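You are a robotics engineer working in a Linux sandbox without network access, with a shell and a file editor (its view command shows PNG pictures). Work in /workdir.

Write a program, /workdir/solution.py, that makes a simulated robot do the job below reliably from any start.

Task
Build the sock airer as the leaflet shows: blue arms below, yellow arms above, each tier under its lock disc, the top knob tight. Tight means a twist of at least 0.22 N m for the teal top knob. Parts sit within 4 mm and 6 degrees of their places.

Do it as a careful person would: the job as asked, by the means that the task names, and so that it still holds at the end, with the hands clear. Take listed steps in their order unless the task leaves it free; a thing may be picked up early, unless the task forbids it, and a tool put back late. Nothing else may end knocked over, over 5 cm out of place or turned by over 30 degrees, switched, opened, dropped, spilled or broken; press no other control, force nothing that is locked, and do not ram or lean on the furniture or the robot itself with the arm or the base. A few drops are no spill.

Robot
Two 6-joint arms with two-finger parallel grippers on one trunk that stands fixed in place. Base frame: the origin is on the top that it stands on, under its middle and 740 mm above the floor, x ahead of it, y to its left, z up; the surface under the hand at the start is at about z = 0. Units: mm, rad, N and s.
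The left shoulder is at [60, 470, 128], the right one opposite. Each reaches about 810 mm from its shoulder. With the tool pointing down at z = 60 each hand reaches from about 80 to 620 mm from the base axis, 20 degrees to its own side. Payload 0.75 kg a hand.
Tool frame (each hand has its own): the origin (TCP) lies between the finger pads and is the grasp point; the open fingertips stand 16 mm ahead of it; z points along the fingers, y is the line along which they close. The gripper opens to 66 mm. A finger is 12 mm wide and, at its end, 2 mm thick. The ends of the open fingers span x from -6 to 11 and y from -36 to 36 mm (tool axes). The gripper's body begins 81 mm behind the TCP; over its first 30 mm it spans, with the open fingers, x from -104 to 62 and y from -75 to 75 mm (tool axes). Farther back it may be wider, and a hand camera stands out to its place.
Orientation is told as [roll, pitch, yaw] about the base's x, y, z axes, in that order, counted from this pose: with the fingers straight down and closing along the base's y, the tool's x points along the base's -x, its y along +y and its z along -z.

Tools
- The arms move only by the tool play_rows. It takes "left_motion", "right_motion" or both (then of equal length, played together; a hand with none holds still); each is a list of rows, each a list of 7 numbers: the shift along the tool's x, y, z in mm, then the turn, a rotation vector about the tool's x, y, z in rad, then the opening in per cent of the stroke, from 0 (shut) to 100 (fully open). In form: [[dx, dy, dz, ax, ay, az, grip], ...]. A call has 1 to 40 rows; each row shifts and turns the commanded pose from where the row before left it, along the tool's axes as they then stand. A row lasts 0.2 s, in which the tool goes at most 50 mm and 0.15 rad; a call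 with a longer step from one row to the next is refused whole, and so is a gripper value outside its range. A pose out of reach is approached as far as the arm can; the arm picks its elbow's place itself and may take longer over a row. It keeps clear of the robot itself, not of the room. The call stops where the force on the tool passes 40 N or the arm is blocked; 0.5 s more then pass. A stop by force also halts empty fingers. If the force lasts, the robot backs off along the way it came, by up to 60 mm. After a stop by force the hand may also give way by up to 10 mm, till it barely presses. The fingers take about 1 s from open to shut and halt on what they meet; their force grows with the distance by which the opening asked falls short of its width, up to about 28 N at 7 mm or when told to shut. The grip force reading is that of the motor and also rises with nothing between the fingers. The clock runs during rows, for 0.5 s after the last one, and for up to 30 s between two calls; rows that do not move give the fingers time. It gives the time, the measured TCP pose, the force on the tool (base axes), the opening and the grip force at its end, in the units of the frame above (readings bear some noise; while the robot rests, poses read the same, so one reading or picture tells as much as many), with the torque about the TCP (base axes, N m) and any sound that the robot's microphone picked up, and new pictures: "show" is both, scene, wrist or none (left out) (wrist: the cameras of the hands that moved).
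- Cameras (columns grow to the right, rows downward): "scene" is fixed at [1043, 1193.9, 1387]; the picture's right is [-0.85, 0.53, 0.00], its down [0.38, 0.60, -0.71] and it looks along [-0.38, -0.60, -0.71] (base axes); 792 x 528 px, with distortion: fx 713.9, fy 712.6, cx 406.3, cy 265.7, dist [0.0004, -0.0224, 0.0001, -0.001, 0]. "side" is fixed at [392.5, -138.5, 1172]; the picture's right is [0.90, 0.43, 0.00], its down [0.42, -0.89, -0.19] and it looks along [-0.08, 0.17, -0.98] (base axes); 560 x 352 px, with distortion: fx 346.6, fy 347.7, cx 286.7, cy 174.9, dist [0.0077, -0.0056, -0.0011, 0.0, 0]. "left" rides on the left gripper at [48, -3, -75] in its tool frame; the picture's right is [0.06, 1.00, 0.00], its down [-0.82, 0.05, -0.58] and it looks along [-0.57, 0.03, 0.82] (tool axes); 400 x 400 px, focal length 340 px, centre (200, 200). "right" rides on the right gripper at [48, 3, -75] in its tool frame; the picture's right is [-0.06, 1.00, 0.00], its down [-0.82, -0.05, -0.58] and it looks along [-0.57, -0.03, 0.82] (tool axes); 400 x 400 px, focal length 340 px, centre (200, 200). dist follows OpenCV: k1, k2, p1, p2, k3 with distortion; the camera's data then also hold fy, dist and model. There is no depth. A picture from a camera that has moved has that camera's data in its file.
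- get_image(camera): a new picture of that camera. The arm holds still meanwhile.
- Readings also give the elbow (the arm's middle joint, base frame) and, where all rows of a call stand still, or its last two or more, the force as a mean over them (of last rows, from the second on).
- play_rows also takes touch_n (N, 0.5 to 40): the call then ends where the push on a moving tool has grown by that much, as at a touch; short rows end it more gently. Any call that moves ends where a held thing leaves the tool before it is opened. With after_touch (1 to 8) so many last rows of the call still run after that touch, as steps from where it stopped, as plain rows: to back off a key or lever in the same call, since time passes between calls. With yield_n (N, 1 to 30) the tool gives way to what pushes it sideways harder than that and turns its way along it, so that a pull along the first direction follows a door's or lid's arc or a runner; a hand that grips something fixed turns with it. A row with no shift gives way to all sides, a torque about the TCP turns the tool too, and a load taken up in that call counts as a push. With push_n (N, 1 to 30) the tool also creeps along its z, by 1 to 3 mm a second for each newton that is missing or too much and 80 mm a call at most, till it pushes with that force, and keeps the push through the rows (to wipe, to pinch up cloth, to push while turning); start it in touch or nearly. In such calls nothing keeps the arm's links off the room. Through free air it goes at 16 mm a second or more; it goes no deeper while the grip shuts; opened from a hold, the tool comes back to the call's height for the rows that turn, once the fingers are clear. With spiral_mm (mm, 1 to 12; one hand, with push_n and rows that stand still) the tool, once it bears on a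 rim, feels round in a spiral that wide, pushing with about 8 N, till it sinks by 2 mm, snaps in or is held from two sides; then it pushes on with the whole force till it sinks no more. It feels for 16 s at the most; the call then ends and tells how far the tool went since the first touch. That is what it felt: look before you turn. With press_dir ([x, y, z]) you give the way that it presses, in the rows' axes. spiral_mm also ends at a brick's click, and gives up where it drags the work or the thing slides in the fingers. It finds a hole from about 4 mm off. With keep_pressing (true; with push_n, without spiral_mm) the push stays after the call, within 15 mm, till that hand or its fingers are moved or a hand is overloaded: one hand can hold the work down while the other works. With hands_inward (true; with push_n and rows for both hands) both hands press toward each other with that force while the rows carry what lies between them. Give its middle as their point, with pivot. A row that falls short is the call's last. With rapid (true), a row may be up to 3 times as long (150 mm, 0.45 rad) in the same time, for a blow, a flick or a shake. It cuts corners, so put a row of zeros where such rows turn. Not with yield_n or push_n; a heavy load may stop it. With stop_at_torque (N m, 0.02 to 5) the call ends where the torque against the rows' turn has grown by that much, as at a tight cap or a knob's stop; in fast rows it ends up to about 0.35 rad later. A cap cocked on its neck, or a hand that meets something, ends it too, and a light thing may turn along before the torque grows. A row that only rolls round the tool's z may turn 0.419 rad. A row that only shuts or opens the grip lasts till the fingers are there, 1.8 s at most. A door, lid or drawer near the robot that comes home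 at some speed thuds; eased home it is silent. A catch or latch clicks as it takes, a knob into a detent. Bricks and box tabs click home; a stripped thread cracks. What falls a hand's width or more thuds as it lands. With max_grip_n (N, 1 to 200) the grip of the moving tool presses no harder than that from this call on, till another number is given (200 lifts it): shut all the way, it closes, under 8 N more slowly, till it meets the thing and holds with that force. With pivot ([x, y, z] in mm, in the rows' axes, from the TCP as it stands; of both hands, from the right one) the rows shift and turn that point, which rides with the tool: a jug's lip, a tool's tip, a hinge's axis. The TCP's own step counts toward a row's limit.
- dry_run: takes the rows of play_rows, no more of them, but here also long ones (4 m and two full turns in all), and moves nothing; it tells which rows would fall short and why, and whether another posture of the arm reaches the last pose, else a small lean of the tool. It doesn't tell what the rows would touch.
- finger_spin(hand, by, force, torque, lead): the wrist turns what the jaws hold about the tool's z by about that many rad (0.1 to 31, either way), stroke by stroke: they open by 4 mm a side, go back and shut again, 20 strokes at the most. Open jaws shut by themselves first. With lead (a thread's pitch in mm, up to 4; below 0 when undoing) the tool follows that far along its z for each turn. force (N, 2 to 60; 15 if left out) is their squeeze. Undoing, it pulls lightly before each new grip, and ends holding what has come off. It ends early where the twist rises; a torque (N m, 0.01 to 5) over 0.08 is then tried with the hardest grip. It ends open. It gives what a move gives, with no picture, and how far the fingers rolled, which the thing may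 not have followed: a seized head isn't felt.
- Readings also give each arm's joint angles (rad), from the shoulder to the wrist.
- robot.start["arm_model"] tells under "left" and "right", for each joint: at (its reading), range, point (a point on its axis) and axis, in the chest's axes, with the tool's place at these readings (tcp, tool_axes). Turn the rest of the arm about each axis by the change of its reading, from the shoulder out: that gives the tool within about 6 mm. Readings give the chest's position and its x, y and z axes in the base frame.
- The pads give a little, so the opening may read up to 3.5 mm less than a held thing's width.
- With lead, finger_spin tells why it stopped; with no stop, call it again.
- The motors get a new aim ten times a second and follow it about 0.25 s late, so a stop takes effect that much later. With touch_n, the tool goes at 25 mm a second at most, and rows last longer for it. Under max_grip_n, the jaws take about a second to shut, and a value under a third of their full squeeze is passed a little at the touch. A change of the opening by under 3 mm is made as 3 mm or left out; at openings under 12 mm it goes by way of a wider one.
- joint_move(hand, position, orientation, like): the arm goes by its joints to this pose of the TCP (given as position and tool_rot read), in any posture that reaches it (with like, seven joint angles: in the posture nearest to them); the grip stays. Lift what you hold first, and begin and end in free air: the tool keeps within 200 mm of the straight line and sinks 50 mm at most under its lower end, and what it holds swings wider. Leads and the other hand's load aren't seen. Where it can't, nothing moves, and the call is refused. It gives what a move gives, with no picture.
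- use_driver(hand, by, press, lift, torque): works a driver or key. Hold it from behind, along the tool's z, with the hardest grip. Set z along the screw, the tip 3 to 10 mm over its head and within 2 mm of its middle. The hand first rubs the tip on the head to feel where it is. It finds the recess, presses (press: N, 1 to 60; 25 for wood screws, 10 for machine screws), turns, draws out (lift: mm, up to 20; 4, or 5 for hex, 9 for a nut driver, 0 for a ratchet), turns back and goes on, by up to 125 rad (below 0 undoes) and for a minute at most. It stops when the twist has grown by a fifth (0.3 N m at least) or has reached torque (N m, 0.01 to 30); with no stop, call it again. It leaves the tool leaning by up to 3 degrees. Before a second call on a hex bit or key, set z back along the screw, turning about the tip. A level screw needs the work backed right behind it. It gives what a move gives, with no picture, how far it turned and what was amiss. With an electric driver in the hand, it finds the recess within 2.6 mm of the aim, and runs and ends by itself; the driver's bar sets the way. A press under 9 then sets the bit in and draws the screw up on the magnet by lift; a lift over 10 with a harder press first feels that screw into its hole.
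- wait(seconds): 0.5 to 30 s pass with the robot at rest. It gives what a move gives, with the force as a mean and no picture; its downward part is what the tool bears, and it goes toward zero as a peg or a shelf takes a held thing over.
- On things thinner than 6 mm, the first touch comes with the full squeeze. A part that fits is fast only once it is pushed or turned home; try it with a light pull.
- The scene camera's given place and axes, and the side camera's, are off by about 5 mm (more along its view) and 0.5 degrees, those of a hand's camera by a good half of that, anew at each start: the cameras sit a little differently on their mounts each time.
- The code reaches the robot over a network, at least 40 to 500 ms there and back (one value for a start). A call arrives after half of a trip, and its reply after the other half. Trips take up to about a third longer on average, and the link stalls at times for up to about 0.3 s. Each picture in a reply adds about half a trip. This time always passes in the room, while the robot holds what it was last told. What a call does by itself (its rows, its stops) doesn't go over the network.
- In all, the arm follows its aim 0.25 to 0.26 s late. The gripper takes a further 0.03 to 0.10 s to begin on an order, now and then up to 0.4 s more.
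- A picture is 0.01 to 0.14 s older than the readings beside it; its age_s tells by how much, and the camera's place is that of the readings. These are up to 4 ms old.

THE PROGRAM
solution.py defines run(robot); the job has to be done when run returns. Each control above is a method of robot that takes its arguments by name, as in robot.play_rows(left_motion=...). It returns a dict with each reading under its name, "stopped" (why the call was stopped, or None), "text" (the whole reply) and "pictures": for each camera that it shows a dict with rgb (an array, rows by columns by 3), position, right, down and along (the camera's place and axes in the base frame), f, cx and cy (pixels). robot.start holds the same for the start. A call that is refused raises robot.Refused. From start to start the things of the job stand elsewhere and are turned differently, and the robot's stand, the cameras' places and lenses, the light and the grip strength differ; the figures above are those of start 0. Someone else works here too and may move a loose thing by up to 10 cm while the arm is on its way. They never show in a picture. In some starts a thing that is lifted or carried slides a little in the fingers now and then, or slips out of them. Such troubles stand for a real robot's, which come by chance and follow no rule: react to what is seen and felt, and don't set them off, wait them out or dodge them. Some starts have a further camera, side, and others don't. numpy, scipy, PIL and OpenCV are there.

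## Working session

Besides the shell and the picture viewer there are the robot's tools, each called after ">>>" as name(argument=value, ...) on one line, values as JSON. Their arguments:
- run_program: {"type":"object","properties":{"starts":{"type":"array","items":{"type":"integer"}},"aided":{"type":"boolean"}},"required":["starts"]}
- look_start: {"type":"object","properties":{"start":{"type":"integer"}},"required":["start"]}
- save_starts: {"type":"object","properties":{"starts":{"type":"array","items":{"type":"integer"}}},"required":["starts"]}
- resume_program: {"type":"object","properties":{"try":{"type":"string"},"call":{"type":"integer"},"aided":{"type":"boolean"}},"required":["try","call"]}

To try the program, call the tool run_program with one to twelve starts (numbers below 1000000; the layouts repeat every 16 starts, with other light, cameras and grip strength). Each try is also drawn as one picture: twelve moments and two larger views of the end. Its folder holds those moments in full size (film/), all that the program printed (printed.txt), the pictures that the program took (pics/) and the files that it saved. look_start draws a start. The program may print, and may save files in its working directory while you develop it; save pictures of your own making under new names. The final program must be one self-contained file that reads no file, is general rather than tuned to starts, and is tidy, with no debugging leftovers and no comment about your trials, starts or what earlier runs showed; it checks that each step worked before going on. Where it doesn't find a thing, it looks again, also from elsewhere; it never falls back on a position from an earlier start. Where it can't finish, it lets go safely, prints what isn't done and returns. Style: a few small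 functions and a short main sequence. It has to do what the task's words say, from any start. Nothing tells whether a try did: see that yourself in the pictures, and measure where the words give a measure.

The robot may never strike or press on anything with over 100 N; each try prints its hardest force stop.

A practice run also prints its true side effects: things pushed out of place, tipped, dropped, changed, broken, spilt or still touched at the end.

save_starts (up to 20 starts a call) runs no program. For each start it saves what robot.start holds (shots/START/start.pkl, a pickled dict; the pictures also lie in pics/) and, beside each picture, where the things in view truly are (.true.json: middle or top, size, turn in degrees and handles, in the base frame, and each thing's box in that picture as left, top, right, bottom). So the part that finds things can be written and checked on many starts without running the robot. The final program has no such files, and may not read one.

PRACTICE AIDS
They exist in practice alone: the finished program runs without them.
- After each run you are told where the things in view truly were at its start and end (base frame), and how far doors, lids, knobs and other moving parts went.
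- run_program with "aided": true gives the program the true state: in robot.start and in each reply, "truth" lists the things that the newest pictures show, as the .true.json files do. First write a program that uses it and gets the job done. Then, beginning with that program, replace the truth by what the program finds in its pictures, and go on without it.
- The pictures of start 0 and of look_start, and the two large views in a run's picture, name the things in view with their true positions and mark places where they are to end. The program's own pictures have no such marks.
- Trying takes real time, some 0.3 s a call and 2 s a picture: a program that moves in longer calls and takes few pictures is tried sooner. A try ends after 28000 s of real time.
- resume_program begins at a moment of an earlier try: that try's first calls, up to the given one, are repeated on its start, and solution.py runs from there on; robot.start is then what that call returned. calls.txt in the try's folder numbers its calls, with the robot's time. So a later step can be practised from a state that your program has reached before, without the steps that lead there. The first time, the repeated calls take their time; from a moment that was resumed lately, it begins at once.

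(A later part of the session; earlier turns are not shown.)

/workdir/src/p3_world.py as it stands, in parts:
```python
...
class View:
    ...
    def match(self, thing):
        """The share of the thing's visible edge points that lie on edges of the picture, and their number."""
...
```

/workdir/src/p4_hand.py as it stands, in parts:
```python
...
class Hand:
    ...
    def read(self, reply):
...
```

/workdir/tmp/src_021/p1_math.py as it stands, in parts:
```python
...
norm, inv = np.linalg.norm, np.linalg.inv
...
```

>>> run_program(starts=[0,1,2,3,4,5,6,7,8,9,10,11], aided=true)

```text
start 0: the program ran to its end; ended at 1825 s after 984 calls; force stops 0; side effects: none; picture: runs/024_start0/film.png
truly, at the start (base frame, mm): airer foot middle [220.0, 150.0, 31.0], turned 90.0 degrees; teal drip dish middle [47.0, -190.0, 15.0], turned -97.0 degrees; long airer pole middle [8.0, 246.0, 111.0], turned 113.0 degrees; white hub middle [310.0, -6.0, 12.0], turned 55.0 degrees; long blue arm middle [416.0, -188.0, 33.0], turned 84.0 degrees; long blue arm middle [373.0, -183.0, 33.0], turned 84.0 degrees; long blue arm middle [329.0, -179.0, 33.0], turned 84.0 degrees; long blue arm middle [285.0, -174.0, 33.0], turned 84.0 degrees; long blue arm middle [242.0, -169.0, 33.0], turned 84.0 degrees; long blue arm middle [198.0, -164.0, 33.0], turned 84.0 degrees; grey lock disc middle [147.0, 331.0, 5.0], turned -111.0 degrees; short airer pole middle [-20.0, 311.0, 88.0], turned 113.0 degrees; white hub middle [455.0, 133.0, 12.0], turned -144.0 degrees; short yellow arm middle [431.0, 411.0, 33.0], turned 88.0 degrees; short yellow arm middle [388.0, 413.0, 33.0], turned 88.0 degrees; short yellow arm middle [344.0, 415.0, 33.0], turned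 88.0 degrees
truly, at the end (base frame, mm): airer foot middle [184.0, 48.0, 31.0], turned 90.0 degrees; teal drip dish middle [184.0, 48.0, 37.0], turned 129.0 degrees; long airer pole middle [184.0, 48.0, 129.0], turned 147.0 degrees; white hub middle [184.0, 48.0, 161.0], turned -154.0 degrees; long blue arm middle [179.0, -37.0, 156.0], turned -94.0 degrees; long blue arm middle [108.0, 10.0, 156.0], turned -154.0 degrees; long blue arm middle [254.0, 1.0, 156.0], turned -34.0 degrees; long blue arm middle [113.0, 95.0, 156.0], turned 146.0 degrees; long blue arm middle [260.0, 85.0, 156.0], turned 26.0 degrees; long blue arm middle [189.0, 132.0, 156.0], turned 86.0 degrees; grey lock disc middle [183.0, 47.0, 190.0], turned 147.0 degrees; short airer pole middle [183.0, 48.0, 267.0], turned -153.0 degrees; white hub middle [184.0, 48.0, 292.0], turned -94.0 degrees; short yellow arm middle [188.0, 110.0, 289.0], turned 86.0 degrees; short yellow arm middle [133.0, 83.0, 289.0], turned 146.0 degrees; short yellow arm middle [239.0, 75.0, 290.0], turned 26.0 degrees

start 1: the program ran to its end; ended at 1844 s after 925 calls; force stops 0; side effects: none; picture: runs/024_start1/film.png
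truly, at the start (base frame, mm): airer foot middle [179.0, 46.0, 31.0], turned 78.0 degrees; teal drip dish middle [19.0, -203.0, 15.0], turned 94.0 degrees; long airer pole middle [6.0, 212.0, 111.0], turned 58.0 degrees; white hub middle [396.0, 1.0, 12.0], turned 166.0 degrees; long blue arm middle [416.0, -313.0, 33.0], turned 82.0 degrees; long blue arm middle [373.0, -307.0, 33.0], turned 82.0 degrees; long blue arm middle [329.0, -301.0, 33.0], turned 82.0 degrees; long blue arm middle [285.0, -295.0, 33.0], turned 82.0 degrees; long blue arm middle [242.0, -289.0, 33.0], turned 82.0 degrees; long blue arm middle [198.0, -283.0, 33.0], turned 82.0 degrees; grey lock disc middle [157.0, 233.0, 5.0], turned 23.0 degrees; short airer pole middle [43.0, 272.0, 88.0], turned 58.0 degrees; white hub middle [385.0, 109.0, 12.0], turned 62.0 degrees; short yellow arm middle [446.0, 337.0, 33.0], turned 92.0 degrees; short yellow arm middle [402.0, 335.0, 33.0], turned 92.0 degrees; short yellow arm middle [358.0, 334.0, 33.0], turned 92.0 degrees
truly, at the end (base frame, mm): airer foot middle [179.0, 46.0, 31.0], turned 78.0 degrees; teal drip dish middle [180.0, 47.0, 37.0], turned -169.0 degrees; long airer pole middle [179.0, 46.0, 129.0], turned 75.0 degrees; white hub middle [179.0, 46.0, 292.0], turned 134.0 degrees; long blue arm middle [157.0, -36.0, 156.0], turned -105.0 degrees; long blue arm middle [97.0, 24.0, 156.0], turned -165.0 degrees; long blue arm middle [238.0, -15.0, 156.0], turned -46.0 degrees; long blue arm middle [120.0, 106.0, 156.0], turned 135.0 degrees; long blue arm middle [261.0, 67.0, 156.0], turned 15.0 degrees; long blue arm middle [202.0, 127.0, 156.0], turned 75.0 degrees; grey lock disc middle [179.0, 46.0, 191.0], turned -116.0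 degrees; short airer pole middle [179.0, 46.0, 267.0], turned -45.0 degrees; white hub middle [179.0, 46.0, 161.0], turned -45.0 degrees; short yellow arm middle [195.0, 106.0, 290.0], turned 75.0 degrees; short yellow arm middle [135.0, 90.0, 290.0], turned 135.0 degrees; short yellow arm middle [238.0, 62.0, 290.0], turned 15.0 degrees
Trying again: the left hand met something
Trying again: the left hand met something
Trying again: cannot see the hub
Trying again: lost hold of the yellow arm

start 2: the program ran to its end; ended at 168 s after 39 calls; force stops 0; side effects: none; picture: runs/024_start2/film.png
truly, at the start (base frame, mm): airer foot middle [176.0, 24.0, 31.0], turned 177.0 degrees; teal drip dish middle [81.0, -254.0, 15.0], turned 86.0 degrees; long airer pole middle [79.0, 231.0, 111.0], turned 106.0 degrees; white hub middle [452.0, -123.0, 12.0], turned -20.0 degrees; long blue arm middle [467.0, -346.0, 33.0], turned 82.0 degrees; long blue arm middle [424.0, -340.0, 33.0], turned 82.0 degrees; long blue arm middle [380.0, -335.0, 33.0], turned 82.0 degrees; long blue arm middle [337.0, -329.0, 33.0], turned 82.0 degrees; long blue arm middle [293.0, -323.0, 33.0], turned 82.0 degrees; long blue arm middle [249.0, -317.0, 33.0], turned 82.0 degrees; grey lock disc middle [264.0, -171.0, 5.0], turned 141.0 degrees; short airer pole middle [59.0, 298.0, 88.0], turned 106.0 degrees; white hub middle [490.0, 13.0, 12.0], turned 8.0 degrees; short yellow arm middle [437.0, 361.0, 33.0], turned 117.0 degrees; short yellow arm middle [398.0, 341.0, 33.0], turned 117.0 degrees; short yellow arm middle [358.0, 321.0, 33.0], turned 117.0 degrees
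truly, at the end (base frame, mm): airer foot middle [176.0, 24.0, 31.0], turned 177.0 degrees; teal drip dish middle [81.0, -254.0, 15.0], turned 86.0 degrees; long airer pole middle [79.0, 231.0, 111.0], turned 106.0 degrees; white hub middle [452.0, -123.0, 12.0], turned -20.0 degrees; long blue arm middle [467.0, -346.0, 33.0], turned 82.0 degrees; long blue arm middle [424.0, -340.0, 33.0], turned 82.0 degrees; long blue arm middle [380.0, -335.0, 33.0], turned 82.0 degrees; long blue arm middle [337.0, -329.0, 33.0], turned 82.0 degrees; long blue arm middle [293.0, -323.0, 33.0], turned 82.0 degrees; long blue arm middle [249.0, -317.0, 33.0], turned 82.0 degrees; grey lock disc middle [264.0, -171.0, 5.0], turned 141.0 degrees; short airer pole middle [59.0, 298.0, 88.0], turned 106.0 degrees; white hub middle [490.0, 13.0, 12.0], turned 8.0 degrees; short yellow arm middle [437.0, 361.0, 33.0], turned 117.0 degrees; short yellow arm middle [398.0, 341.0, 33.0], turned 117.0 degrees; short yellow arm middle [358.0, 321.0, 33.0], turned 117.0 degrees
cannot find the yellow arm

start 3: the program ran to its end; ended at 1105 s after 522 calls; force stops 0; side effects: none; picture: runs/024_start3/film.png
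truly, at the start (base frame, mm): airer foot middle [222.0, 1.0, 31.0], turned 180.0 degrees; teal drip dish middle [-1.0, -184.0, 15.0], turned 82.0 degrees; long airer pole middle [-16.0, 110.0, 111.0], turned 75.0 degrees; white hub middle [375.0, -45.0, 12.0], turned 153.0 degrees; long blue arm middle [380.0, -209.0, 33.0], turned 112.0 degrees; long blue arm middle [339.0, -225.0, 33.0], turned 112.0 degrees; long blue arm middle [299.0, -242.0, 33.0], turned 112.0 degrees; long blue arm middle [258.0, -258.0, 33.0], turned 112.0 degrees; long blue arm middle [217.0, -274.0, 33.0], turned 112.0 degrees; long blue arm middle [176.0, -291.0, 33.0], turned 112.0 degrees; grey lock disc middle [365.0, 53.0, 5.0], turned 77.0 degrees; short airer pole middle [2.0, 178.0, 88.0], turned 75.0 degrees; white hub middle [378.0, 150.0, 12.0], turned 62.0 degrees; short yellow arm middle [318.0, 358.0, 33.0], turned 107.0 degrees; short yellow arm middle [276.0, 345.0, 33.0], turned 107.0 degrees; short yellow arm middle [233.0, 333.0, 33.0], turned 107.0 degrees
truly, at the end (base frame, mm): airer foot middle [170.0, -10.0, 31.0], turned 153.0 degrees; teal drip dish middle [170.0, -9.0, 37.0], turned -80.0 degrees; long airer pole middle [170.0, -10.0, 129.0], turned -27.0 degrees; white hub middle [170.0, -10.0, 161.0], turned 94.0 degrees; long blue arm middle [176.0, -94.0, 156.0], turned -86.0 degrees; long blue arm middle [246.0, -47.0, 156.0], turned -26.0 degrees; long blue arm middle [240.0, 37.0, 156.0], turned 34.0 degrees; long blue arm middle [164.0, 74.0, 156.0], turned 94.0 degrees; long blue arm middle [94.0, 27.0, 156.0], turned 154.0 degrees; long blue arm middle [100.0, -57.0, 156.0], turned -146.0 degrees; grey lock disc middle [170.0, -10.0, 190.0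], turned 111.0 degrees; short airer pole middle [170.0, -10.0, 267.0], turned 92.0 degrees; white hub middle [170.0, -10.0, 292.0], turned 91.0 degrees; short yellow arm middle [318.0, 358.0, 33.0], turned 107.0 degrees; short yellow arm middle [276.0, 345.0, 33.0], turned 107.0 degrees; short yellow arm middle [233.0, 333.0, 33.0], turned 107.0 degrees
Trying again: the lock disc is not where it was
Trying again: no way to move the yellow arm
Trying again: no way to move the yellow arm
Trying again: no way to move the yellow arm
Trying again: no way to move the yellow arm
no way to move the yellow arm

start 4: the program ran to its end; ended at 1665 s after 830 calls; force stops 0; side effects: none; picture: runs/024_start4/film.png
truly, at the start (base frame, mm): airer foot middle [252.0, -30.0, 31.0], turned -97.0 degrees; teal drip dish middle [-34.0, -266.0, 15.0], turned 16.0 degrees; long airer pole middle [-25.0, 230.0, 111.0], turned 56.0 degrees; white hub middle [427.0, -36.0, 12.0], turned 179.0 degrees; long blue arm middle [438.0, -234.0, 33.0], turned 108.0 degrees; long blue arm middle [396.0, -248.0, 33.0], turned 108.0 degrees; long blue arm middle [354.0, -261.0, 33.0], turned 108.0 degrees; long blue arm middle [312.0, -275.0, 33.0], turned 108.0 degrees; long blue arm middle [271.0, -288.0, 33.0], turned 108.0 degrees; long blue arm middle [229.0, -302.0, 33.0], turned 108.0 degrees; grey lock disc middle [248.0, 134.0, 5.0], turned 118.0 degrees; short airer pole middle [15.0, 288.0, 88.0], turned 56.0 degrees; white hub middle [419.0, 151.0, 12.0], turned 116.0 degrees; short yellow arm middle [373.0, 397.0, 33.0], turned 108.0 degrees; short yellow arm middle [331.0, 383.0, 33.0], turned 108.0 degrees; short yellow arm middle [289.0,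 369.0, 33.0], turned 108.0 degrees
truly, at the end (base frame, mm): airer foot middle [178.0, 12.0, 31.0], turned -89.0 degrees; teal drip dish middle [178.0, 12.0, 37.0], turned -88.0 degrees; long airer pole middle [178.0, 12.0, 129.0], turned 90.0 degrees; white hub middle [178.0, 12.0, 161.0], turned -151.0 degrees; long blue arm middle [177.0, -73.0, 156.0], turned -91.0 degrees; long blue arm middle [104.0, -29.0, 156.0], turned -151.0 degrees; long blue arm middle [250.0, -32.0, 156.0], turned -31.0 degrees; long blue arm middle [251.0, 54.0, 156.0], turned 29.0 degrees; long blue arm middle [178.0, 97.0, 156.0], turned 89.0 degrees; long blue arm middle [105.0, 55.0, 156.0], turned 149.0 degrees; grey lock disc middle [177.0, 11.0, 190.0], turned -25.0 degrees; short airer pole middle [178.0, 12.0, 267.0], turned -31.0 degrees; white hub middle [178.0, 12.0, 292.0], turned -151.0 degrees; short yellow arm middle [178.0, 74.0, 289.0], turned 89.0 degrees; short yellow arm middle [124.0, 43.0, 289.0], turned 149.0 degrees; short yellow arm middle [231.0, 42.0, 289.0], turned 30.0 degrees

start 5: the program ran to its end; ended at 1908 s after 966 calls; force stops 0; side effects: none; picture: runs/024_start5/film.png
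truly, at the start (base frame, mm): airer foot middle [233.0, 62.0, 31.0], turned 92.0 degrees; teal drip dish middle [38.0, -234.0, 15.0], turned 69.0 degrees; long airer pole middle [75.0, 166.0, 111.0], turned 118.0 degrees; white hub middle [410.0, -62.0, 12.0], turned -19.0 degrees; long blue arm middle [450.0, -263.0, 33.0], turned 88.0 degrees; long blue arm middle [406.0, -261.0, 33.0], turned 88.0 degrees; long blue arm middle [362.0, -259.0, 33.0], turned 88.0 degrees; long blue arm middle [318.0, -258.0, 33.0], turned 88.0 degrees; long blue arm middle [274.0, -256.0, 33.0], turned 88.0 degrees; long blue arm middle [230.0, -254.0, 33.0], turned 88.0 degrees; grey lock disc middle [388.0, 123.0, 5.0], turned 36.0 degrees; short airer pole middle [42.0, 228.0, 88.0], turned 118.0 degrees; white hub middle [221.0, -91.0, 12.0], turned 108.0 degrees; short yellow arm middle [439.0, 336.0, 33.0], turned 81.0 degrees; short yellow arm middle [396.0, 343.0, 33.0], turned 81.0 degrees; short yellow arm middle [352.0, 349.0, 33.0], turned 81.0 degrees
truly, at the end (base frame, mm): airer foot middle [185.0, 53.0, 31.0], turned 88.0 degrees; teal drip dish middle [186.0, 53.0, 37.0], turned -81.0 degrees; long airer pole middle [185.0, 53.0, 129.0], turned 27.0 degrees; white hub middle [185.0, 53.0, 292.0], turned -34.0 degrees; long blue arm middle [180.0, -32.0, 156.0], turned -93.0 degrees; long blue arm middle [109.0, 15.0, 156.0], turned -153.0 degrees; long blue arm middle [256.0, 6.0, 156.0], turned -33.0 degrees; long blue arm middle [114.0, 99.0, 156.0], turned 147.0 degrees; long blue arm middle [261.0, 90.0, 156.0], turned 27.0 degrees; long blue arm middle [190.0, 137.0, 156.0], turned 87.0 degrees; grey lock disc middle [184.0, 53.0, 321.0], turned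 -119.0 degrees; short airer pole middle [185.0, 53.0, 267.0], turned 27.0 degrees; white hub middle [185.0, 53.0, 161.0], turned 87.0 degrees; short yellow arm middle [189.0, 115.0, 289.0], turned 86.0 degrees; short yellow arm middle [133.0, 87.0, 289.0], turned 146.0 degrees; short yellow arm middle [241.0, 80.0, 289.0], turned 26.0 degrees

start 6: the program ran to its end; ended at 1911 s after 816 calls; force stops 0; side effects: none; picture: runs/024_start6/film.png
truly, at the start (base frame, mm): airer foot middle [247.0, 58.0, 31.0], turned -81.0 degrees; teal drip dish middle [-19.0, -225.0, 15.0], turned 113.0 degrees; long airer pole middle [14.0, 248.0, 111.0], turned 114.0 degrees; white hub middle [339.0, -107.0, 12.0], turned 152.0 degrees; long blue arm middle [374.0, -287.0, 33.0], turned 80.0 degrees; long blue arm middle [331.0, -280.0, 33.0], turned 80.0 degrees; long blue arm middle [287.0, -272.0, 33.0], turned 80.0 degrees; long blue arm middle [244.0, -265.0, 33.0], turned 80.0 degrees; long blue arm middle [201.0, -257.0, 33.0], turned 80.0 degrees; long blue arm middle [157.0, -250.0, 33.0], turned 80.0 degrees; grey lock disc middle [414.0, 10.0, 5.0], turned -53.0 degrees; short airer pole middle [-14.0, 312.0, 88.0], turned 114.0 degrees; white hub middle [160.0, 247.0, 12.0], turned -88.0 degrees; short yellow arm middle [403.0, 366.0, 33.0], turned 96.0 degrees; short yellow arm middle [359.0, 362.0, 33.0], turned 96.0 degrees; short yellow arm middle [315.0, 357.0, 33.0], turned 96.0 degrees
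truly, at the end (base frame, mm): airer foot middle [174.0, 22.0, 31.0], turned -92.0 degrees; teal drip dish middle [174.0, 22.0, 37.0], turned -53.0 degrees; long airer pole middle [174.0, 22.0, 129.0], turned 145.0 degrees; white hub middle [174.0, 22.0, 161.0], turned 85.0 degrees; long blue arm middle [167.0, -63.0, 156.0], turned -95.0 degrees; long blue arm middle [127.0, 0.0, 119.0], turned -155.0 degrees; long blue arm middle [244.0, -26.0, 156.0], turned -35.0 degrees; long blue arm middle [104.0, 70.0, 156.0], turned 145.0 degrees; long blue arm middle [251.0, 58.0, 156.0], turned 25.0 degrees; long blue arm middle [181.0, 106.0, 156.0], turned 85.0 degrees; grey lock disc middle [175.0, 22.0, 191.0], turned 164.0 degrees; short airer pole middle [176.0, 22.0, 267.0], turned -155.0 degrees; white hub middle [177.0, 23.0, 293.0], turned 80.0 degrees; short yellow arm middle [187.0, 84.0, 289.0], turned 80.0 degrees; short yellow arm middle [129.0, 63.0, 291.0], turned 140.0 degrees; short yellow arm middle [235.0, 44.0, 288.0], turned 20.0 degrees

start 7: the program ran to its end; ended at 2015 s after 1029 calls; force stops 0; side effects: none; picture: runs/024_start7/film.png
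truly, at the start (base frame, mm): airer foot middle [220.0, 50.0, 31.0], turned 90.0 degrees; teal drip dish middle [49.0, -245.0, 15.0], turned 94.0 degrees; long airer pole middle [107.0, 235.0, 111.0], turned 100.0 degrees; white hub middle [436.0, -52.0, 12.0], turned -97.0 degrees; long blue arm middle [439.0, -248.0, 33.0], turned 88.0 degrees; long blue arm middle [395.0, -247.0, 33.0], turned 88.0 degrees; long blue arm middle [351.0, -245.0, 33.0], turned 88.0 degrees; long blue arm middle [307.0, -244.0, 33.0], turned 88.0 degrees; long blue arm middle [263.0, -242.0, 33.0], turned 88.0 degrees; long blue arm middle [219.0, -241.0, 33.0], turned 88.0 degrees; grey lock disc middle [388.0, 81.0, 5.0], turned -57.0 degrees; short airer pole middle [95.0, 304.0, 88.0], turned 100.0 degrees; white hub middle [354.0, -100.0, 12.0], turned 174.0 degrees; short yellow arm middle [410.0, 329.0, 33.0], turned 66.0 degrees; short yellow arm middle [370.0, 346.0, 33.0], turned 66.0 degrees; short yellow arm middle [329.0, 364.0, 33.0], turned 66.0 degrees
truly, at the end (base frame, mm): airer foot middle [163.0, 39.0, 31.0], turned 89.0 degrees; teal drip dish middle [163.0, 38.0, 37.0], turned -56.0 degrees; long airer pole middle [163.0, 39.0, 129.0], turned 148.0 degrees; white hub middle [163.0, 39.0, 292.0], turned -92.0 degrees; long blue arm middle [156.0, -46.0, 156.0], turned -95.0 degrees; long blue arm middle [86.0, 2.0, 156.0], turned -154.0 degrees; long blue arm middle [233.0, -10.0, 156.0], turned -35.0 degrees; long blue arm middle [93.0, 87.0, 156.0], turned 145.0 degrees; long blue arm middle [239.0, 75.0, 156.0], turned 25.0 degrees; long blue arm middle [170.0, 123.0, 156.0], turned 85.0 degrees; grey lock disc middle [163.0, 39.0, 321.0], turned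 -15.0 degrees; short airer pole middle [163.0, 39.0, 267.0], turned -28.0 degrees; white hub middle [163.0, 38.0, 161.0], turned -35.0 degrees; short yellow arm middle [110.0, 72.0, 289.0], turned 148.0 degrees; short yellow arm middle [108.0, 10.0, 289.0], turned -152.0 degrees; short yellow arm middle [160.0, -23.0, 290.0], turned -92.0 degrees

start 8: the program ran to its end; ended at 277 s after 70 calls; force stops 0; side effects: none; picture: runs/024_start8/film.png
truly, at the start (base frame, mm): airer foot middle [197.0, 31.0, 31.0], turned 87.0 degrees; teal drip dish middle [26.0, -220.0, 15.0], turned 94.0 degrees; long airer pole middle [13.0, 143.0, 111.0], turned 89.0 degrees; white hub middle [411.0, -113.0, 12.0], turned -56.0 degrees; long blue arm middle [406.0, -269.0, 33.0], turned 88.0 degrees; long blue arm middle [362.0, -267.0, 33.0], turned 88.0 degrees; long blue arm middle [318.0, -266.0, 33.0], turned 88.0 degrees; long blue arm middle [274.0, -264.0, 33.0], turned 88.0 degrees; long blue arm middle [230.0, -262.0, 33.0], turned 88.0 degrees; long blue arm middle [186.0, -261.0, 33.0], turned 88.0 degrees; grey lock disc middle [408.0, -7.0, 5.0], turned -43.0 degrees; short airer pole middle [14.0, 213.0, 88.0], turned 89.0 degrees; white hub middle [400.0, 112.0, 12.0], turned 144.0 degrees; short yellow arm middle [405.0, 320.0, 33.0], turned 87.0 degrees; short yellow arm middle [361.0, 322.0, 33.0], turned 87.0 degrees; short yellow arm middle [317.0, 324.0, 33.0], turned 87.0 degrees
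truly, at the end (base frame, mm): airer foot middle [241.0, -58.0, 31.0], turned 88.0 degrees; teal drip dish middle [26.0, -220.0, 15.0], turned 94.0 degrees; long airer pole middle [13.0, 143.0, 111.0], turned 89.0 degrees; white hub middle [411.0, -113.0, 12.0], turned -56.0 degrees; long blue arm middle [406.0, -269.0, 33.0], turned 88.0 degrees; long blue arm middle [362.0, -267.0, 33.0], turned 88.0 degrees; long blue arm middle [318.0, -266.0, 33.0], turned 88.0 degrees; long blue arm middle [274.0, -264.0, 33.0], turned 88.0 degrees; long blue arm middle [230.0, -262.0, 33.0], turned 88.0 degrees; long blue arm middle [186.0, -261.0, 33.0], turned 88.0 degrees; grey lock disc middle [408.0, -7.0, 5.0], turned -43.0 degrees; short airer pole middle [14.0, 213.0, 88.0], turned 89.0 degrees; white hub middle [400.0, 112.0, 12.0], turned 144.0 degrees; short yellow arm middle [405.0, 320.0, 33.0], turned 87.0 degrees; short yellow arm middle [361.0, 322.0, 33.0], turned 87.0 degrees; short yellow arm middle [317.0, 324.0, 33.0], turned 87.0 degrees
cannot see the foot well

start 9: the program ran to its end; ended at 365 s after 104 calls; force stops 0; side effects: none; picture: runs/024_start9/film.png
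truly, at the start (base frame, mm): airer foot middle [185.0, 2.0, 31.0], turned 96.0 degrees; teal drip dish middle [19.0, -232.0, 15.0], turned -5.0 degrees; long airer pole middle [-82.0, 112.0, 111.0], turned 79.0 degrees; white hub middle [276.0, -175.0, 12.0], turned 141.0 degrees; long blue arm middle [395.0, -323.0, 33.0], turned 93.0 degrees; long blue arm middle [351.0, -325.0, 33.0], turned 93.0 degrees; long blue arm middle [307.0, -327.0, 33.0], turned 93.0 degrees; long blue arm middle [263.0, -329.0, 33.0], turned 93.0 degrees; long blue arm middle [219.0, -331.0, 33.0], turned 93.0 degrees; long blue arm middle [175.0, -333.0, 33.0], turned 93.0 degrees; grey lock disc middle [340.0, 35.0, 5.0], turned 0.0 degrees; short airer pole middle [-69.0, 181.0, 88.0], turned 79.0 degrees; white hub middle [360.0, -55.0, 12.0], turned 1.0 degrees; short yellow arm middle [347.0, 299.0, 33.0], turned 92.0 degrees; short yellow arm middle [303.0, 297.0, 33.0], turned 92.0 degrees; short yellow arm middle [259.0, 296.0, 33.0], turned 92.0 degrees
truly, at the end (base frame, mm): airer foot middle [185.0, 2.0, 31.0], turned 96.0 degrees; teal drip dish middle [19.0, -232.0, 15.0], turned -5.0 degrees; long airer pole middle [-82.0, 112.0, 111.0], turned 79.0 degrees; white hub middle [276.0, -175.0, 12.0], turned 141.0 degrees; long blue arm middle [395.0, -323.0, 33.0], turned 93.0 degrees; long blue arm middle [351.0, -325.0, 33.0], turned 93.0 degrees; long blue arm middle [307.0, -327.0, 33.0], turned 93.0 degrees; long blue arm middle [263.0, -329.0, 33.0], turned 93.0 degrees; long blue arm middle [219.0, -331.0, 33.0], turned 93.0 degrees; long blue arm middle [175.0, -333.0, 33.0], turned 93.0 degrees; grey lock disc middle [340.0, 35.0, 5.0], turned 0.0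 degrees; short airer pole middle [-69.0, 181.0, 88.0], turned 79.0 degrees; white hub middle [360.0, -55.0, 12.0], turned 1.0 degrees; short yellow arm middle [347.0, 299.0, 33.0], turned 92.0 degrees; short yellow arm middle [303.0, 297.0, 33.0], turned 92.0 degrees; short yellow arm middle [259.0, 296.0, 33.0], turned 92.0 degrees
cannot find the long pole, short pole, pole holder

start 10: the program ran to its end; ended at 1720 s after 890 calls; force stops 0; side effects: none; picture: runs/024_start10/film.png
truly, at the start (base frame, mm): airer foot middle [186.0, 79.0, 31.0], turned 95.0 degrees; teal drip dish middle [50.0, -187.0, 15.0], turned 96.0 degrees; long airer pole middle [0.0, 231.0, 111.0], turned 116.0 degrees; white hub middle [392.0, -124.0, 12.0], turned 70.0 degrees; long blue arm middle [432.0, -288.0, 33.0], turned 82.0 degrees; long blue arm middle [388.0, -282.0, 33.0], turned 82.0 degrees; long blue arm middle [344.0, -276.0, 33.0], turned 82.0 degrees; long blue arm middle [301.0, -270.0, 33.0], turned 82.0 degrees; long blue arm middle [257.0, -264.0, 33.0], turned 82.0 degrees; long blue arm middle [213.0, -258.0, 33.0], turned 82.0 degrees; grey lock disc middle [258.0, -130.0, 5.0], turned 176.0 degrees; short airer pole middle [-30.0, 294.0, 88.0], turned 116.0 degrees; white hub middle [432.0, 159.0, 12.0], turned 107.0 degrees; short yellow arm middle [374.0, 374.0, 33.0], turned 106.0 degrees; short yellow arm middle [332.0, 361.0, 33.0], turned 106.0 degrees; short yellow arm middle [290.0, 349.0, 33.0], turned 106.0 degrees
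truly, at the end (base frame, mm): airer foot middle [172.0, 49.0, 31.0], turned 88.0 degrees; teal drip dish middle [172.0, 49.0, 37.0], turned -40.0 degrees; long airer pole middle [172.0, 49.0, 129.0], turned 145.0 degrees; white hub middle [172.0, 49.0, 161.0], turned 25.0 degrees; long blue arm middle [165.0, -35.0, 156.0], turned -95.0 degrees; long blue arm middle [95.0, 13.0, 156.0], turned -155.0 degrees; long blue arm middle [241.0, 1.0, 156.0], turned -35.0 degrees; long blue arm middle [102.0, 98.0, 156.0], turned 145.0 degrees; long blue arm middle [248.0, 85.0, 156.0], turned 25.0 degrees; long blue arm middle [179.0, 133.0, 156.0], turned 85.0 degrees; grey lock disc middle [171.0, 49.0, 190.0], turned -29.0 degrees; short airer pole middle [172.0, 49.0, 267.0], turned -153.0 degrees; white hub middle [172.0, 49.0, 292.0], turned 85.0 degrees; short yellow arm middle [177.0, 111.0, 289.0], turned 85.0 degrees; short yellow arm middle [121.0, 85.0, 289.0], turned 145.0 degrees; short yellow arm middle [228.0, 75.0, 289.0], turned 25.0 degrees

start 11: the program ran to its end; ended at 924 s after 403 calls; force stops 0; side effects: none; picture: runs/024_start11/film.png
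truly, at the start (base frame, mm): airer foot middle [229.0, 24.0, 31.0], turned 93.0 degrees; teal drip dish middle [46.0, -206.0, 15.0], turned 82.0 degrees; long airer pole middle [40.0, 185.0, 111.0], turned 74.0 degrees; white hub middle [411.0, 187.0, 12.0], turned 111.0 degrees; long blue arm middle [423.0, -241.0, 33.0], turned 102.0 degrees; long blue arm middle [380.0, -250.0, 33.0], turned 102.0 degrees; long blue arm middle [337.0, -259.0, 33.0], turned 102.0 degrees; long blue arm middle [294.0, -268.0, 33.0], turned 102.0 degrees; long blue arm middle [250.0, -277.0, 33.0], turned 102.0 degrees; long blue arm middle [207.0, -286.0, 33.0], turned 102.0 degrees; grey lock disc middle [401.0, -54.0, 5.0], turned -146.0 degrees; short airer pole middle [60.0, 252.0, 88.0], turned 74.0 degrees; white hub middle [419.0, 50.0, 12.0], turned 85.0 degrees; short yellow arm middle [404.0, 310.0, 33.0], turned 92.0 degrees; short yellow arm middle [360.0, 308.0, 33.0], turned 92.0 degrees; short yellow arm middle [316.0, 307.0, 33.0], turned 92.0 degrees
truly, at the end (base frame, mm): airer foot middle [160.0, 20.0, 31.0], turned 88.0 degrees; teal drip dish middle [160.0, 19.0, 37.0], turned -40.0 degrees; long airer pole middle [160.0, 21.0, 129.0], turned 88.0 degrees; white hub middle [411.0, 187.0, 12.0], turned 111.0 degrees; long blue arm middle [421.0, -242.0, 33.0], turned 102.0 degrees; long blue arm middle [378.0, -251.0, 33.0], turned 102.0 degrees; long blue arm middle [303.0, -230.0, 29.0], turned 93.0 degrees; long blue arm middle [88.0, 67.0, 155.0], turned 148.0 degrees; long blue arm middle [163.0, 106.0, 152.0], turned 88.0 degrees; long blue arm middle [235.0, 61.0, 155.0], turned 28.0 degrees; grey lock disc middle [397.0, -402.0, 5.0], turned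 -13.0 degrees; short airer pole middle [60.0, 253.0, 88.0], turned 74.0 degrees; white hub middle [160.0, 22.0, 162.0], turned -32.0 degrees; short yellow arm middle [404.0, 310.0, 33.0], turned 92.0 degrees; short yellow arm middle [360.0, 308.0, 33.0], turned 92.0 degrees; short yellow arm middle [316.0, 307.0, 33.0], turned 92.0 degrees
Trying again: the hub is not where it was
Trying again: the right hand met something
Trying again: the fingers missed the blue arm
Trying again: the fingers missed the blue arm
Trying again: the fingers missed the blue arm
the fingers missed the blue arm
```

```bash
cd /workdir && cat > dev/summ.py <<'E'
import sys,re,glob,numpy as np
for d in sorted(glob.glob('runs/%s_start*'%sys.argv[1]),key=lambda d:int(d.split('start')[1])):
    if len(sys.argv)>2 and d.split('start')[1] not in sys.argv[2:]: continue
    print('==',d)
    try: L=open(d+'/notes.txt').read().split('\n')
    except OSError: continue
    strokes=[l for l in L if '] stroke' in l]; wr=[l for l in L if 'wring' in l]
    for l in L:
        m=re.match(r'\[(\d+)\] (.*)',l)
        if not m: continue
        t=m[2]; show=False
        if t.startswith(('TROUBLE','FAILED','DONE','GONE','FOUND','REFUSED','cpu','EVENT')): show=True
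        if t.startswith('   >>') and 'torque grew' not in t: show=True
        if t.startswith('SEATED'): w=t.split(); show=int(w[-1])>0 or float(w[-2])>2.2
        if t.startswith(('HOLD','RESULT')):
            v=np.array(re.findall(r'-?\d+\.\d*',t),float); show=np.linalg.norm(v[:3])>2.2 or np.linalg.norm(v[3:])>3.5
        if show: print('  ',l[:170])
    print('   wriggles',sum('WRIGGLE' in l for l in L),'strokes',len(strokes),[l for l in L if 'swing' in l],strokes[-1][:24] if strokes else '',wr[-1] if wr else '')
E
python3 dev/summ.py 024
```

```text
== runs/024_start0
   [225] RESULT blue arm [0.01 0.   0.64] [ 0.01  4.44 -0.1 ]
   [252] RESULT blue arm [0.42 0.06 0.55] [-0.    4.46  0.04]
   [278] RESULT blue arm [-0.21 -0.03  0.71] [0.01 3.77 0.08]
   [356] SEATED blue arm 2.3442465657622336 0
   [385] SEATED lock disc 2.526333906543414 0
   [428] SEATED short pole 2.8918135319650844 1
   [486] RESULT yellow arm [ 0.11 -0.06  0.82] [-0.12  3.69  0.97]
   [517] RESULT yellow arm [ 0.48 -0.5   0.61] [ 0.13  4.29 -0.18]
   [546] SEATED yellow arm 2.963884339221579 0
   [550] RESULT yellow arm [ 0.25 -0.19  0.68] [ 0.    4.11 -0.82]
   [610] RESULT yellow arm [-0.   -0.15  0.68] [-0.09  3.61 -0.47]
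   [644] RESULT yellow arm [ 0.26 -0.09  0.68] [ 0.01  4.11 -0.49]
   [935]    >> ['stopped in row 9 (left hand): the held thing left the tool; the commanded pose is now the measured one']
   [984] DONE
   [984] cpu 145.01455799200002
   wriggles 6 strokes 42 ['[693] swing 35.0 -45.0'] [967] stroke 2435.996667 [974]    wring 7 19.307912121537445 [-0.14 -0.16  0.45]
== runs/024_start1
   [102]    >> ['stopped in row 7 (left hand): the held thing left the tool; the commanded pose is now the measured one']
   [102] TROUBLE the left hand met something
   [104] GONE ['knob'] [140.43 298.99  17.89]
   [106] FOUND [140.49 298.32   0.01]
   [190]    >> ['stopped in row 16 (left hand): the held thing left the tool; the commanded pose is now the measured one']
   [190] TROUBLE the left hand met something
   [192] GONE ['hub'] [346.04 110.48 104.04]
   [194] FOUND [354.96 107.05   0.02]
   [255] RESULT blue arm [0.01 0.01 0.66] [-0.05  3.92 -0.76]
   [283] RESULT blue arm [-0.02  0.36  0.65] [-0.08  4.31 -1.97]
   [313] RESULT blue arm [-0.07 -0.17  0.66] [ 0.02  4.06 -0.34]
   [349] RESULT blue arm [-0.5  -0.52  0.56] [-0.    3.85  0.17]
   [403] TROUBLE cannot see the hub
   [433] HOLD blue arm [ 8.47 -0.87  5.79] [-0.1   3.84 -0.35]
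   [452] RESULT blue arm [-0.28  0.14  0.91] [0.03 3.73 1.34]
   [573] RESULT yellow arm [0.04 0.06 0.72] [-0.03  3.89 -0.33]
   [599] RESULT yellow arm [0.45 0.13 0.58] [-0.01  4.51  0.43]
   [627] RESULT yellow arm [0.22 0.14 0.68] [-0.02  4.08  0.05]
   [637]    >> ['stopped in row 5 (left hand): the held thing left the tool; the commanded pose is now the measured one']
   [638] TROUBLE lost hold of the yellow arm
   [640] GONE ['yellow arm'] [365.67 290.8   87.16]
   [642] FOUND [362.19 282.7   50.  ]
   [669] RESULT yellow arm [-0.09 -0.07  0.55] [0.03 4.36 0.25]
   [697] RESULT yellow arm [0.04 0.13 0.71] [-0.    3.86  0.12]
   [728] RESULT yellow arm [ 0.11 -0.01  0.69] [-0.02  3.93 -0.44]
   [921]    >> ['left hand out of reach, approached as far as the arm can: row 1 (row 1: joint 5 at its end (1 is at the shoulder); short by 4.0 mm and 0.0 rad)']
   [925] DONE
   [925] cpu 146.915026576
   wriggles 5 strokes 20 ['[779] swing 75.0 -85.0'] [905] stroke 2282.610592 [916]    wring 11 61.88702643584176 [ 0.07 -0.09  0.45]
== runs/024_start2
   [39] FAILED cannot find the yellow arm
   [39] cpu 30.153149928
   wriggles 0 strokes 0 []  
== runs/024_start3
   [68] TROUBLE the lock disc is not where it was
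   [70] GONE ['lock disc'] [360.3   51.87   0.12]
   [72] FOUND [387.21  38.72   0.01]
   [264] RESULT blue arm [0.33 0.02 0.73] [ 0.01  4.1  -0.12]
   [295] RESULT blue arm [0.45 0.01 0.87] [-0.06  4.19  0.16]
   [322] RESULT blue arm [0.01 0.26 0.59] [0.02 3.12 1.67]
   [492] TROUBLE no way to move the yellow arm
   [494] GONE ['yellow arm'] [115.47 253.6   50.  ]
   [496] FOUND [116.01 253.32  50.  ]
   [498] TROUBLE no way to move the yellow arm
   [500] GONE ['yellow arm'] [115.99 253.3   50.  ]
   [503] FOUND [115.87 253.41  50.  ]
   [506] TROUBLE no way to move the yellow arm
   [508] GONE ['yellow arm'] [115.9  253.38  50.03]
   [511] FOUND [115.98 253.47  50.  ]
   [514] TROUBLE no way to move the yellow arm
   [516] GONE ['yellow arm'] [115.99 253.42  49.99]
   [519] FOUND [116.   253.45  50.  ]
   [522] TROUBLE no way to move the yellow arm
   [522] FAILED no way to move the yellow arm
   [522] cpu 141.265166573
   wriggles 0 strokes 0 []  
== runs/024_start4
   [256] RESULT blue arm [-0.01 -0.02  0.58] [0.01 3.72 0.17]
   [286] RESULT blue arm [-0.01  0.04  0.56] [-0.    3.69  0.23]
   [370] SEATED blue arm 2.242437177282568 0
   [399] SEATED blue arm 2.7456285291319773 0
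   [519] RESULT yellow arm [ 0.1  -0.07  0.66] [0.07 4.05 0.05]
   [550] RESULT yellow arm [ 0.32 -0.05  0.64] [ 0.05  4.14 -0.42]
   [576] RESULT yellow arm [ 0.7  -0.    0.66] [ 0.01  4.58 -0.81]
   [601] RESULT yellow arm [ 0.09 -0.18  0.63] [-0.15  3.84 -0.43]
   [657] RESULT yellow arm [-0.12 -0.07  0.67] [-0.08  3.55 -0.2 ]
   [826]    >> ['left hand out of reach, approached as far as the arm can: row 1 (row 1: the arm is stretched; short by 10.0 mm and 0.017 rad)']
   [828]    >> ['left hand out of reach, approached as far as the arm can: row 1 (row 1: the arm is stretched; short by 7.0 mm and 0.0 rad)']
   [830] DONE
   [830] cpu 140.28720384
   wriggles 0 strokes 20 ['[708] swing 65.0 -75.0'] [810] stroke 2231.685973 [821]    wring 11 43.00563859338049 [0.18 0.   0.45]
== runs/024_start5
   [297] RESULT blue arm [ 0.01 -0.06  0.64] [-0.01  4.42 -0.97]
   [331] RESULT blue arm [ 0.27 -0.09  0.59] [-0.04  4.3  -0.16]
   [361] RESULT blue arm [-0.16 -0.03  0.65] [0.01 3.76 0.1 ]
   [563] RESULT yellow arm [0.02 0.02 0.74] [-0.    3.63 -0.43]
   [590] RESULT yellow arm [0.51 0.17 0.5 ] [0.13 4.41 0.36]
   [622] RESULT yellow arm [0.29 0.33 0.65] [-0.05  4.12  0.15]
   [648] RESULT yellow arm [0.34 0.03 0.66] [0.01 3.93 0.45]
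   [677] RESULT yellow arm [0.17 0.03 0.7 ] [-0.08  3.55  0.58]
   [704] RESULT yellow arm [ 0.13 -0.05  0.67] [-0.03  3.57  0.85]
   [966] DONE
   [966] cpu 153.52302276199998
   wriggles 2 strokes 41 ['[763] swing 35.0 -35.0'] [949] stroke 2265.961850 [957]    wring 8 10.617136228808285 [ 0.08 -0.13  0.45]
== runs/024_start6
   [274] RESULT blue arm [-0.03  0.01  0.56] [0.   4.95 0.03]
   [300] RESULT blue arm [-0.01  0.07  0.6 ] [-0.01  4.45  0.07]
   [325] RESULT blue arm [-0.05  0.13  0.44] [-0.01  4.19  0.24]
   [379] RESULT blue arm [ 0.02 -0.    0.63] [ 0.  4. -0.]
   [406] RESULT blue arm [0.12 0.26 0.58] [-0.01  4.06  0.49]
   [451] SEATED short pole 2.2467072005404134 0
   [535] RESULT yellow arm [0.04 0.23 0.65] [0.08 3.87 0.88]
   [563] SEATED yellow arm 2.4321520051038874 0
   [567] RESULT yellow arm [0.7  0.08 0.75] [ 0.03  4.35 -0.22]
   [592] RESULT yellow arm [ 0.25 -0.34  0.42] [0.06 4.68 0.21]
   [648] RESULT yellow arm [0.05 0.02 0.7 ] [-0.14  3.55  0.57]
   [699] SEATED knob 2.874848675654164 0
   [816] DONE
   [816] cpu 133.191284454
   wriggles 5 strokes 19 ['[699] swing 75.0 -75.0'] [797] stroke 2305.448937 [807]    wring 10 63.46793122341541 [ 0.17 -0.01  0.46]
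== runs/024_start7
   [262] SEATED blue arm 2.1017426720200376 1
   [266] RESULT blue arm [ 0.03 -0.    0.71] [0.   3.71 0.34]
   [291] SEATED blue arm 2.919814400479112 0
   [295] RESULT blue arm [ 0.47 -0.    0.55] [-0.05  4.9   0.12]
   [318] SEATED blue arm 2.892938737577964 0
   [322] RESULT blue arm [ 0.17 -0.36  0.61] [ 0.06  4.2  -0.03]
   [347] SEATED blue arm 2.78419343664072 0
   [374] SEATED blue arm 2.3912184557402725 0
   [405] RESULT blue arm [-0.35  0.42  0.97] [-0.07  3.74  0.11]
   [525] RESULT yellow arm [0.16 0.05 0.88] [-0.03  3.52 -0.04]
   [553] RESULT yellow arm [0.59 0.43 0.56] [-0.03  4.64  1.19]
   [583] RESULT yellow arm [ 0.19 -0.15  0.65] [-0.1   4.01 -0.87]
   [609] RESULT yellow arm [ 0.17 -0.13  0.71] [ 0.    3.63 -0.53]
   [643] RESULT yellow arm [ 0.34 -0.14  0.63] [-0.01  4.25 -0.96]
   [672] RESULT yellow arm [-0.11  0.12  0.63] [-0.06  4.4  -0.82]
   [1029] DONE
   [1029] cpu 149.236356897
   wriggles 5 strokes 45 ['[722] swing 35.0 -40.0'] [1008] stroke 2419.00552 [1019]    wring 11 18.447817696350537 [-0.08 -0.19  0.49]
== runs/024_start8
   [70] FAILED cannot see the foot well
   [70] cpu 39.134141814
   wriggles 0 strokes 0 []  
== runs/024_start9
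   [104] FAILED cannot find the long pole, short pole, pole holder
   [104] cpu 71.370097864
   wriggles 0 strokes 0 []  
== runs/024_start10
   [253] RESULT blue arm [-0.   -0.03  0.61] [ 0.    4.56 -0.68]
   [281] RESULT blue arm [ 0.15 -0.1   0.56] [ 0.01  4.42 -0.15]
   [308] RESULT blue arm [-0.11 -0.41  0.66] [0.09 3.88 0.41]
   [500] RESULT yellow arm [ 0.03 -0.    0.72] [0.01 3.57 0.28]
   [531] RESULT yellow arm [0.43 0.14 0.52] [-0.    4.36  0.52]
   [563] RESULT yellow arm [0.08 0.19 0.69] [-0.02  3.95  0.3 ]
   [593] RESULT yellow arm [ 0.12 -0.15  0.69] [0.03 3.8  0.03]
   [623] RESULT yellow arm [ 0.03 -0.11  0.68] [0.03 3.88 0.  ]
   [653] RESULT yellow arm [-0.13  0.15  0.65] [-0.06  4.28 -0.74]
   [890] DONE
   [890] cpu 143.834668495
   wriggles 0 strokes 40 ['[701] swing 35.0 -35.0'] [871] stroke 2265.498550 [881]    wring 10 8.805802413067383 [0.1  0.02 0.45]
== runs/024_start11
   [181] TROUBLE the hub is not where it was
   [183] GONE ['hub'] [424.47  54.34   0.03]
   [185] FOUND [368.23  44.54   0.02]
   [199] HOLD hub [1.46 0.08 2.96] [-0.35  0.31 -0.32]
   [244] RESULT blue arm [-0.01 -0.03  0.58] [ 0.    4.42 -0.46]
   [270] RESULT blue arm [-0.05 -0.1   0.45] [-0.    4.16 -0.31]
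   [300] RESULT blue arm [-0.   -0.02  0.59] [ 0.01  4.04 -0.26]
   [312]    >> ['stopped in row 6 (right hand): the held thing left the tool; the commanded pose is now the measured one']
   [312] TROUBLE the right hand met something
   [314] GONE ['blue arm'] [ 327.39 -236.74  124.94]
   [316] FOUND [ 291.7  -297.29   50.  ]
   [336] TROUBLE the fingers missed the blue arm
   [338] GONE ['blue arm'] [ 288.51 -290.59   49.6 ]
   [340] FOUND [ 288.67 -300.83   50.01]
   [353] TROUBLE the fingers missed the blue arm
   [355] GONE ['blue arm'] [ 289.84 -300.1    49.83]
   [357] FOUND [ 288.21 -291.37   50.  ]
   [378] TROUBLE the fingers missed the blue arm
   [380] GONE ['blue arm'] [ 282.83 -162.11   49.59]
   [382] FOUND [ 288.8  -291.25   50.  ]
   [403] TROUBLE the fingers missed the blue arm
   [403] FAILED the fingers missed the blue arm
   [403] cpu 105.757310652
   wriggles 0 strokes 0 []  
```

```bash
cd /workdir && for d in runs/024_start{0,1,2,3,4,5,6,7,8,9,10,11}; do echo $d $(stat -c %y $d/solution.py | cut -c12-19) $(ls -lt --time-style=+%H:%M:%S $d/*.jpg | awk 'NR==1{a=$6} END{print $6,a}') $(stat -c %y $d/film.png | cut -c12-19); done; for r in "1 92 106" "1 183 194" "1 630 642" "11 303 320"; do set -- $r; echo "== $r"; awk -v a=$2 -v b=$3 '{n=substr($1,2)+0; if(n>=a&&n<=b) print}' runs/024_start$1/notes.txt | grep -v truth | cut -c1-210; awk -v a=$2 -v b=$3 '$1>=a&&$1<=b{printf "%s:%s ",$1,$2}' runs/024_start$1/calls.txt; echo; done
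```

```text
runs/024_start0 23:37:36 23:37:51 00:48:36 00:00:00
runs/024_start1 23:37:58 23:38:12 00:32:27 00:00:00
runs/024_start2 23:37:46 23:37:57 23:41:06 00:00:00
runs/024_start3 23:37:36 23:37:51 23:58:23 00:00:00
runs/024_start4 23:37:47 23:38:04 00:28:48 00:00:00
runs/024_start5 23:37:48 23:38:06 00:46:35 00:00:00
runs/024_start6 23:38:00 23:38:15 00:34:38 00:00:00
runs/024_start7 23:37:34 23:37:48 00:54:35 00:00:00
runs/024_start8 23:37:36 23:37:51 23:42:35 00:00:00
runs/024_start9 23:37:47 23:38:04 23:45:17 00:00:00
runs/024_start10 23:37:59 23:38:12 00:34:27 00:00:00
runs/024_start11 23:37:59 23:38:13 23:54:08 00:00:00
== 1 92 106
[92] see left knob(0.86,65,0.6mm,0.0d)
[94] see left knob(0.71,68,0.7mm,0.1d)
[96] at grasp left t 322.1 [286.11 207.29  21.91] err [0.61 0.24 0.7 ] [ 0.03 -0.1  -0.31] F [ 0.6 -0.8  1.4] T [ 0.05  0.08 -0.03] w 50.3
[98] lifted left t 325.4 [286.42 207.16  66.22]  F [-0.2 -0.8 -2.6] T [-0.12 -0.05 -0.03] w 32.8
[99] see left knob(0.77,48,0.4mm,0.1d)
[99] HOLD knob [ 0.35  0.1  -0.02] [-0.02 -0.06 -0.01]
[102]    >> ['stopped in row 7 (left hand): the held thing left the tool; the commanded pose is now the measured one']
[102] TROUBLE the left hand met something
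[104] GONE ['knob'] [140.43 298.99  17.89]
[106] see left foot(1.00,29,0.6mm,0.1d) lock disc(0.95,79,0.5mm,0.1d) lock disc(0.70,61,0.3mm,0.1d) yellow arm(0.48,31,0.3mm,0.0d) yellow arm(0.84,81,0.3mm,0.1d) pole holder(0.99,99,0.8mm,0.1d)
[106] see left knob(1.00,32,0.6mm,0.0d)
[106] FOUND [140.49 298.32   0.01]
92:317.4 93:319.0 94:319.1 95:320.5 96:322.1 97:323.4 98:325.4 99:325.5 100:327.9 101:329.1 102:331.2 103:332.4 104:334.8 105:341.2 106:341.3 
== 1 183 194
[183] see left hub(0.86,151,0.6mm,0.1d)
[186] at grasp left t 471.3 [390.48 115.36  22.08] err [-0.11  0.55 -1.12] [ 0.21  0.17 -0.12] F [-3.6  1.6  0.6] T [ 0.   -0.02 -0.03] w 65.5
[188] lifted left t 474.5 [389.51 116.14  66.17]  F [ 0.3  0.6 -2.7] T [-0.07 -0.05  0.03] w 56.9
[189] see left hub(0.75,137,0.7mm,0.3d)
[189] HOLD hub [0.06 0.11 0.61] [ 0.13 -0.24 -0.03]
[189] peek [-30.  30.   0.] 1.0
[190]    >> ['stopped in row 16 (left hand): the held thing left the tool; the commanded pose is now the measured one']
[190] TROUBLE the left hand met something
[192] GONE ['hub'] [346.04 110.48 104.04]
[194] see left lock disc(0.73,44,0.8mm,0.2d) lock disc(0.97,71,1.2mm,0.2d) yellow arm(0.97,71,1.1mm,0.1d) yellow arm(0.94,73,1.0mm,0.2d) yellow arm(0.92,74,1.0mm,0.2d) yellow arm(0.96,73,1.2mm,0.1d) yellow arm(
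[194] see left hub(0.87,118,1.4mm,0.7d)
[194] FOUND [354.96 107.05   0.02]
183:467.1 184:468.5 185:470.1 186:471.3 187:472.5 188:474.5 189:474.5 190:479.2 191:480.6 192:483.0 193:487.8 194:487.9 
== 1 630 642
[630] see left yellow arm(1.00,91,0.6mm,0.3d)
[633] see left yellow arm(0.78,73,0.4mm,0.1d)
[635] at grasp left t 1252.1 [362.95 317.62  60.96] err [ 0.2  -0.36  0.95] [ 0.03 -0.12  0.02] F [ 1.1 -0.1  1.3] T [-0.04  0.05 -0.08] w 26.6
[637]    >> ['stopped in row 5 (left hand): the held thing left the tool; the commanded pose is now the measured one']
[637] lifted left t 1254.7 [364.64 317.72  97.65]  F [-0.5 -0.2 -2.8] T [ 0.04 -0.02  0.1 ] w 0.0
[638] TROUBLE lost hold of the yellow arm
[640] GONE ['yellow arm'] [365.67 290.8   87.16]
[642] see left lock disc(0.87,71,1.3mm,0.3d) yellow arm(0.98,71,1.4mm,0.3d) yellow arm(0.93,69,1.5mm,0.2d) dish(0.76,37,1.3mm,0.2d)
[642] see left yellow arm(0.94,73,1.3mm,1.1d)
[642] FOUND [362.19 282.7   50.  ]
630:1246.2 631:1247.9 632:1249.1 633:1249.2 634:1250.5 635:1252.1 636:1253.3 637:1254.7 638:1254.8 639:1256.0 640:1258.6 641:1262.0 642:1262.1 
== 11 303 320
[303] see right blue arm(0.82,105,1.5mm,0.2d)
[305] see right blue arm(0.81,111,0.8mm,0.2d)
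[308] at grasp right t 666.3 [ 349.   -299.56   64.62] err [-0.1  -0.15 -1.02] [-0.03 -0.09  0.17] F [0.3 1.4 1.7] T [-0.04  0.12 -0.03] w 26.9
[310] lifted right t 669.6 [ 348.96 -301.37  109.75]  F [ 0.6  0.5 -3.1] T [ 0.07 -0.08  0.02] w 9.0
[311] see right blue arm(0.72,80,0.9mm,0.3d)
[311] HOLD blue arm [-0.79  0.07 -0.37] [0.02 0.14 0.27]
[311] peek [20. 30. 20.] 1.0
[312]    >> ['stopped in row 6 (right hand): the held thing left the tool; the commanded pose is now the measured one']
[312] TROUBLE the right hand met something
[314] GONE ['blue arm'] [ 327.39 -236.74  124.94]
[316] see right blue arm(0.99,84,1.3mm,0.2d) dish(1.00,52,1.2mm,0.1d) blue arm(1.00,72,1.5mm,0.1d)
[316] see right blue arm(0.86,91,9.0mm,0.7d)
[316] FOUND [ 291.7  -297.29   50.  ]
[318] see right lock disc(0.96,23,1.3mm,0.1d) blue arm(0.94,100,1.9mm,0.1d) dish(1.00,22,1.5mm,0.1d) blue arm(0.95,97,1.8mm,0.1d) blue arm(0.50,97,2.3mm,0.5d)
[320] see right lock disc(0.50,48,1.6mm,0.2d) blue arm(0.87,50,2.1mm,0.2d) dish(1.00,24,2.3mm,0.2d) blue arm(0.92,102,2.2mm,0.2d) blue arm(0.54,99,2.1mm,0.3d)
303:659.9 304:661.9 305:662.0 306:663.5 307:665.1 308:666.3 309:667.6 310:669.6 311:669.8 312:672.6 313:673.8 314:676.3 315:681.8 316:681.9 317:692.0 318:692.1 319:701.6 320:701.7 
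```

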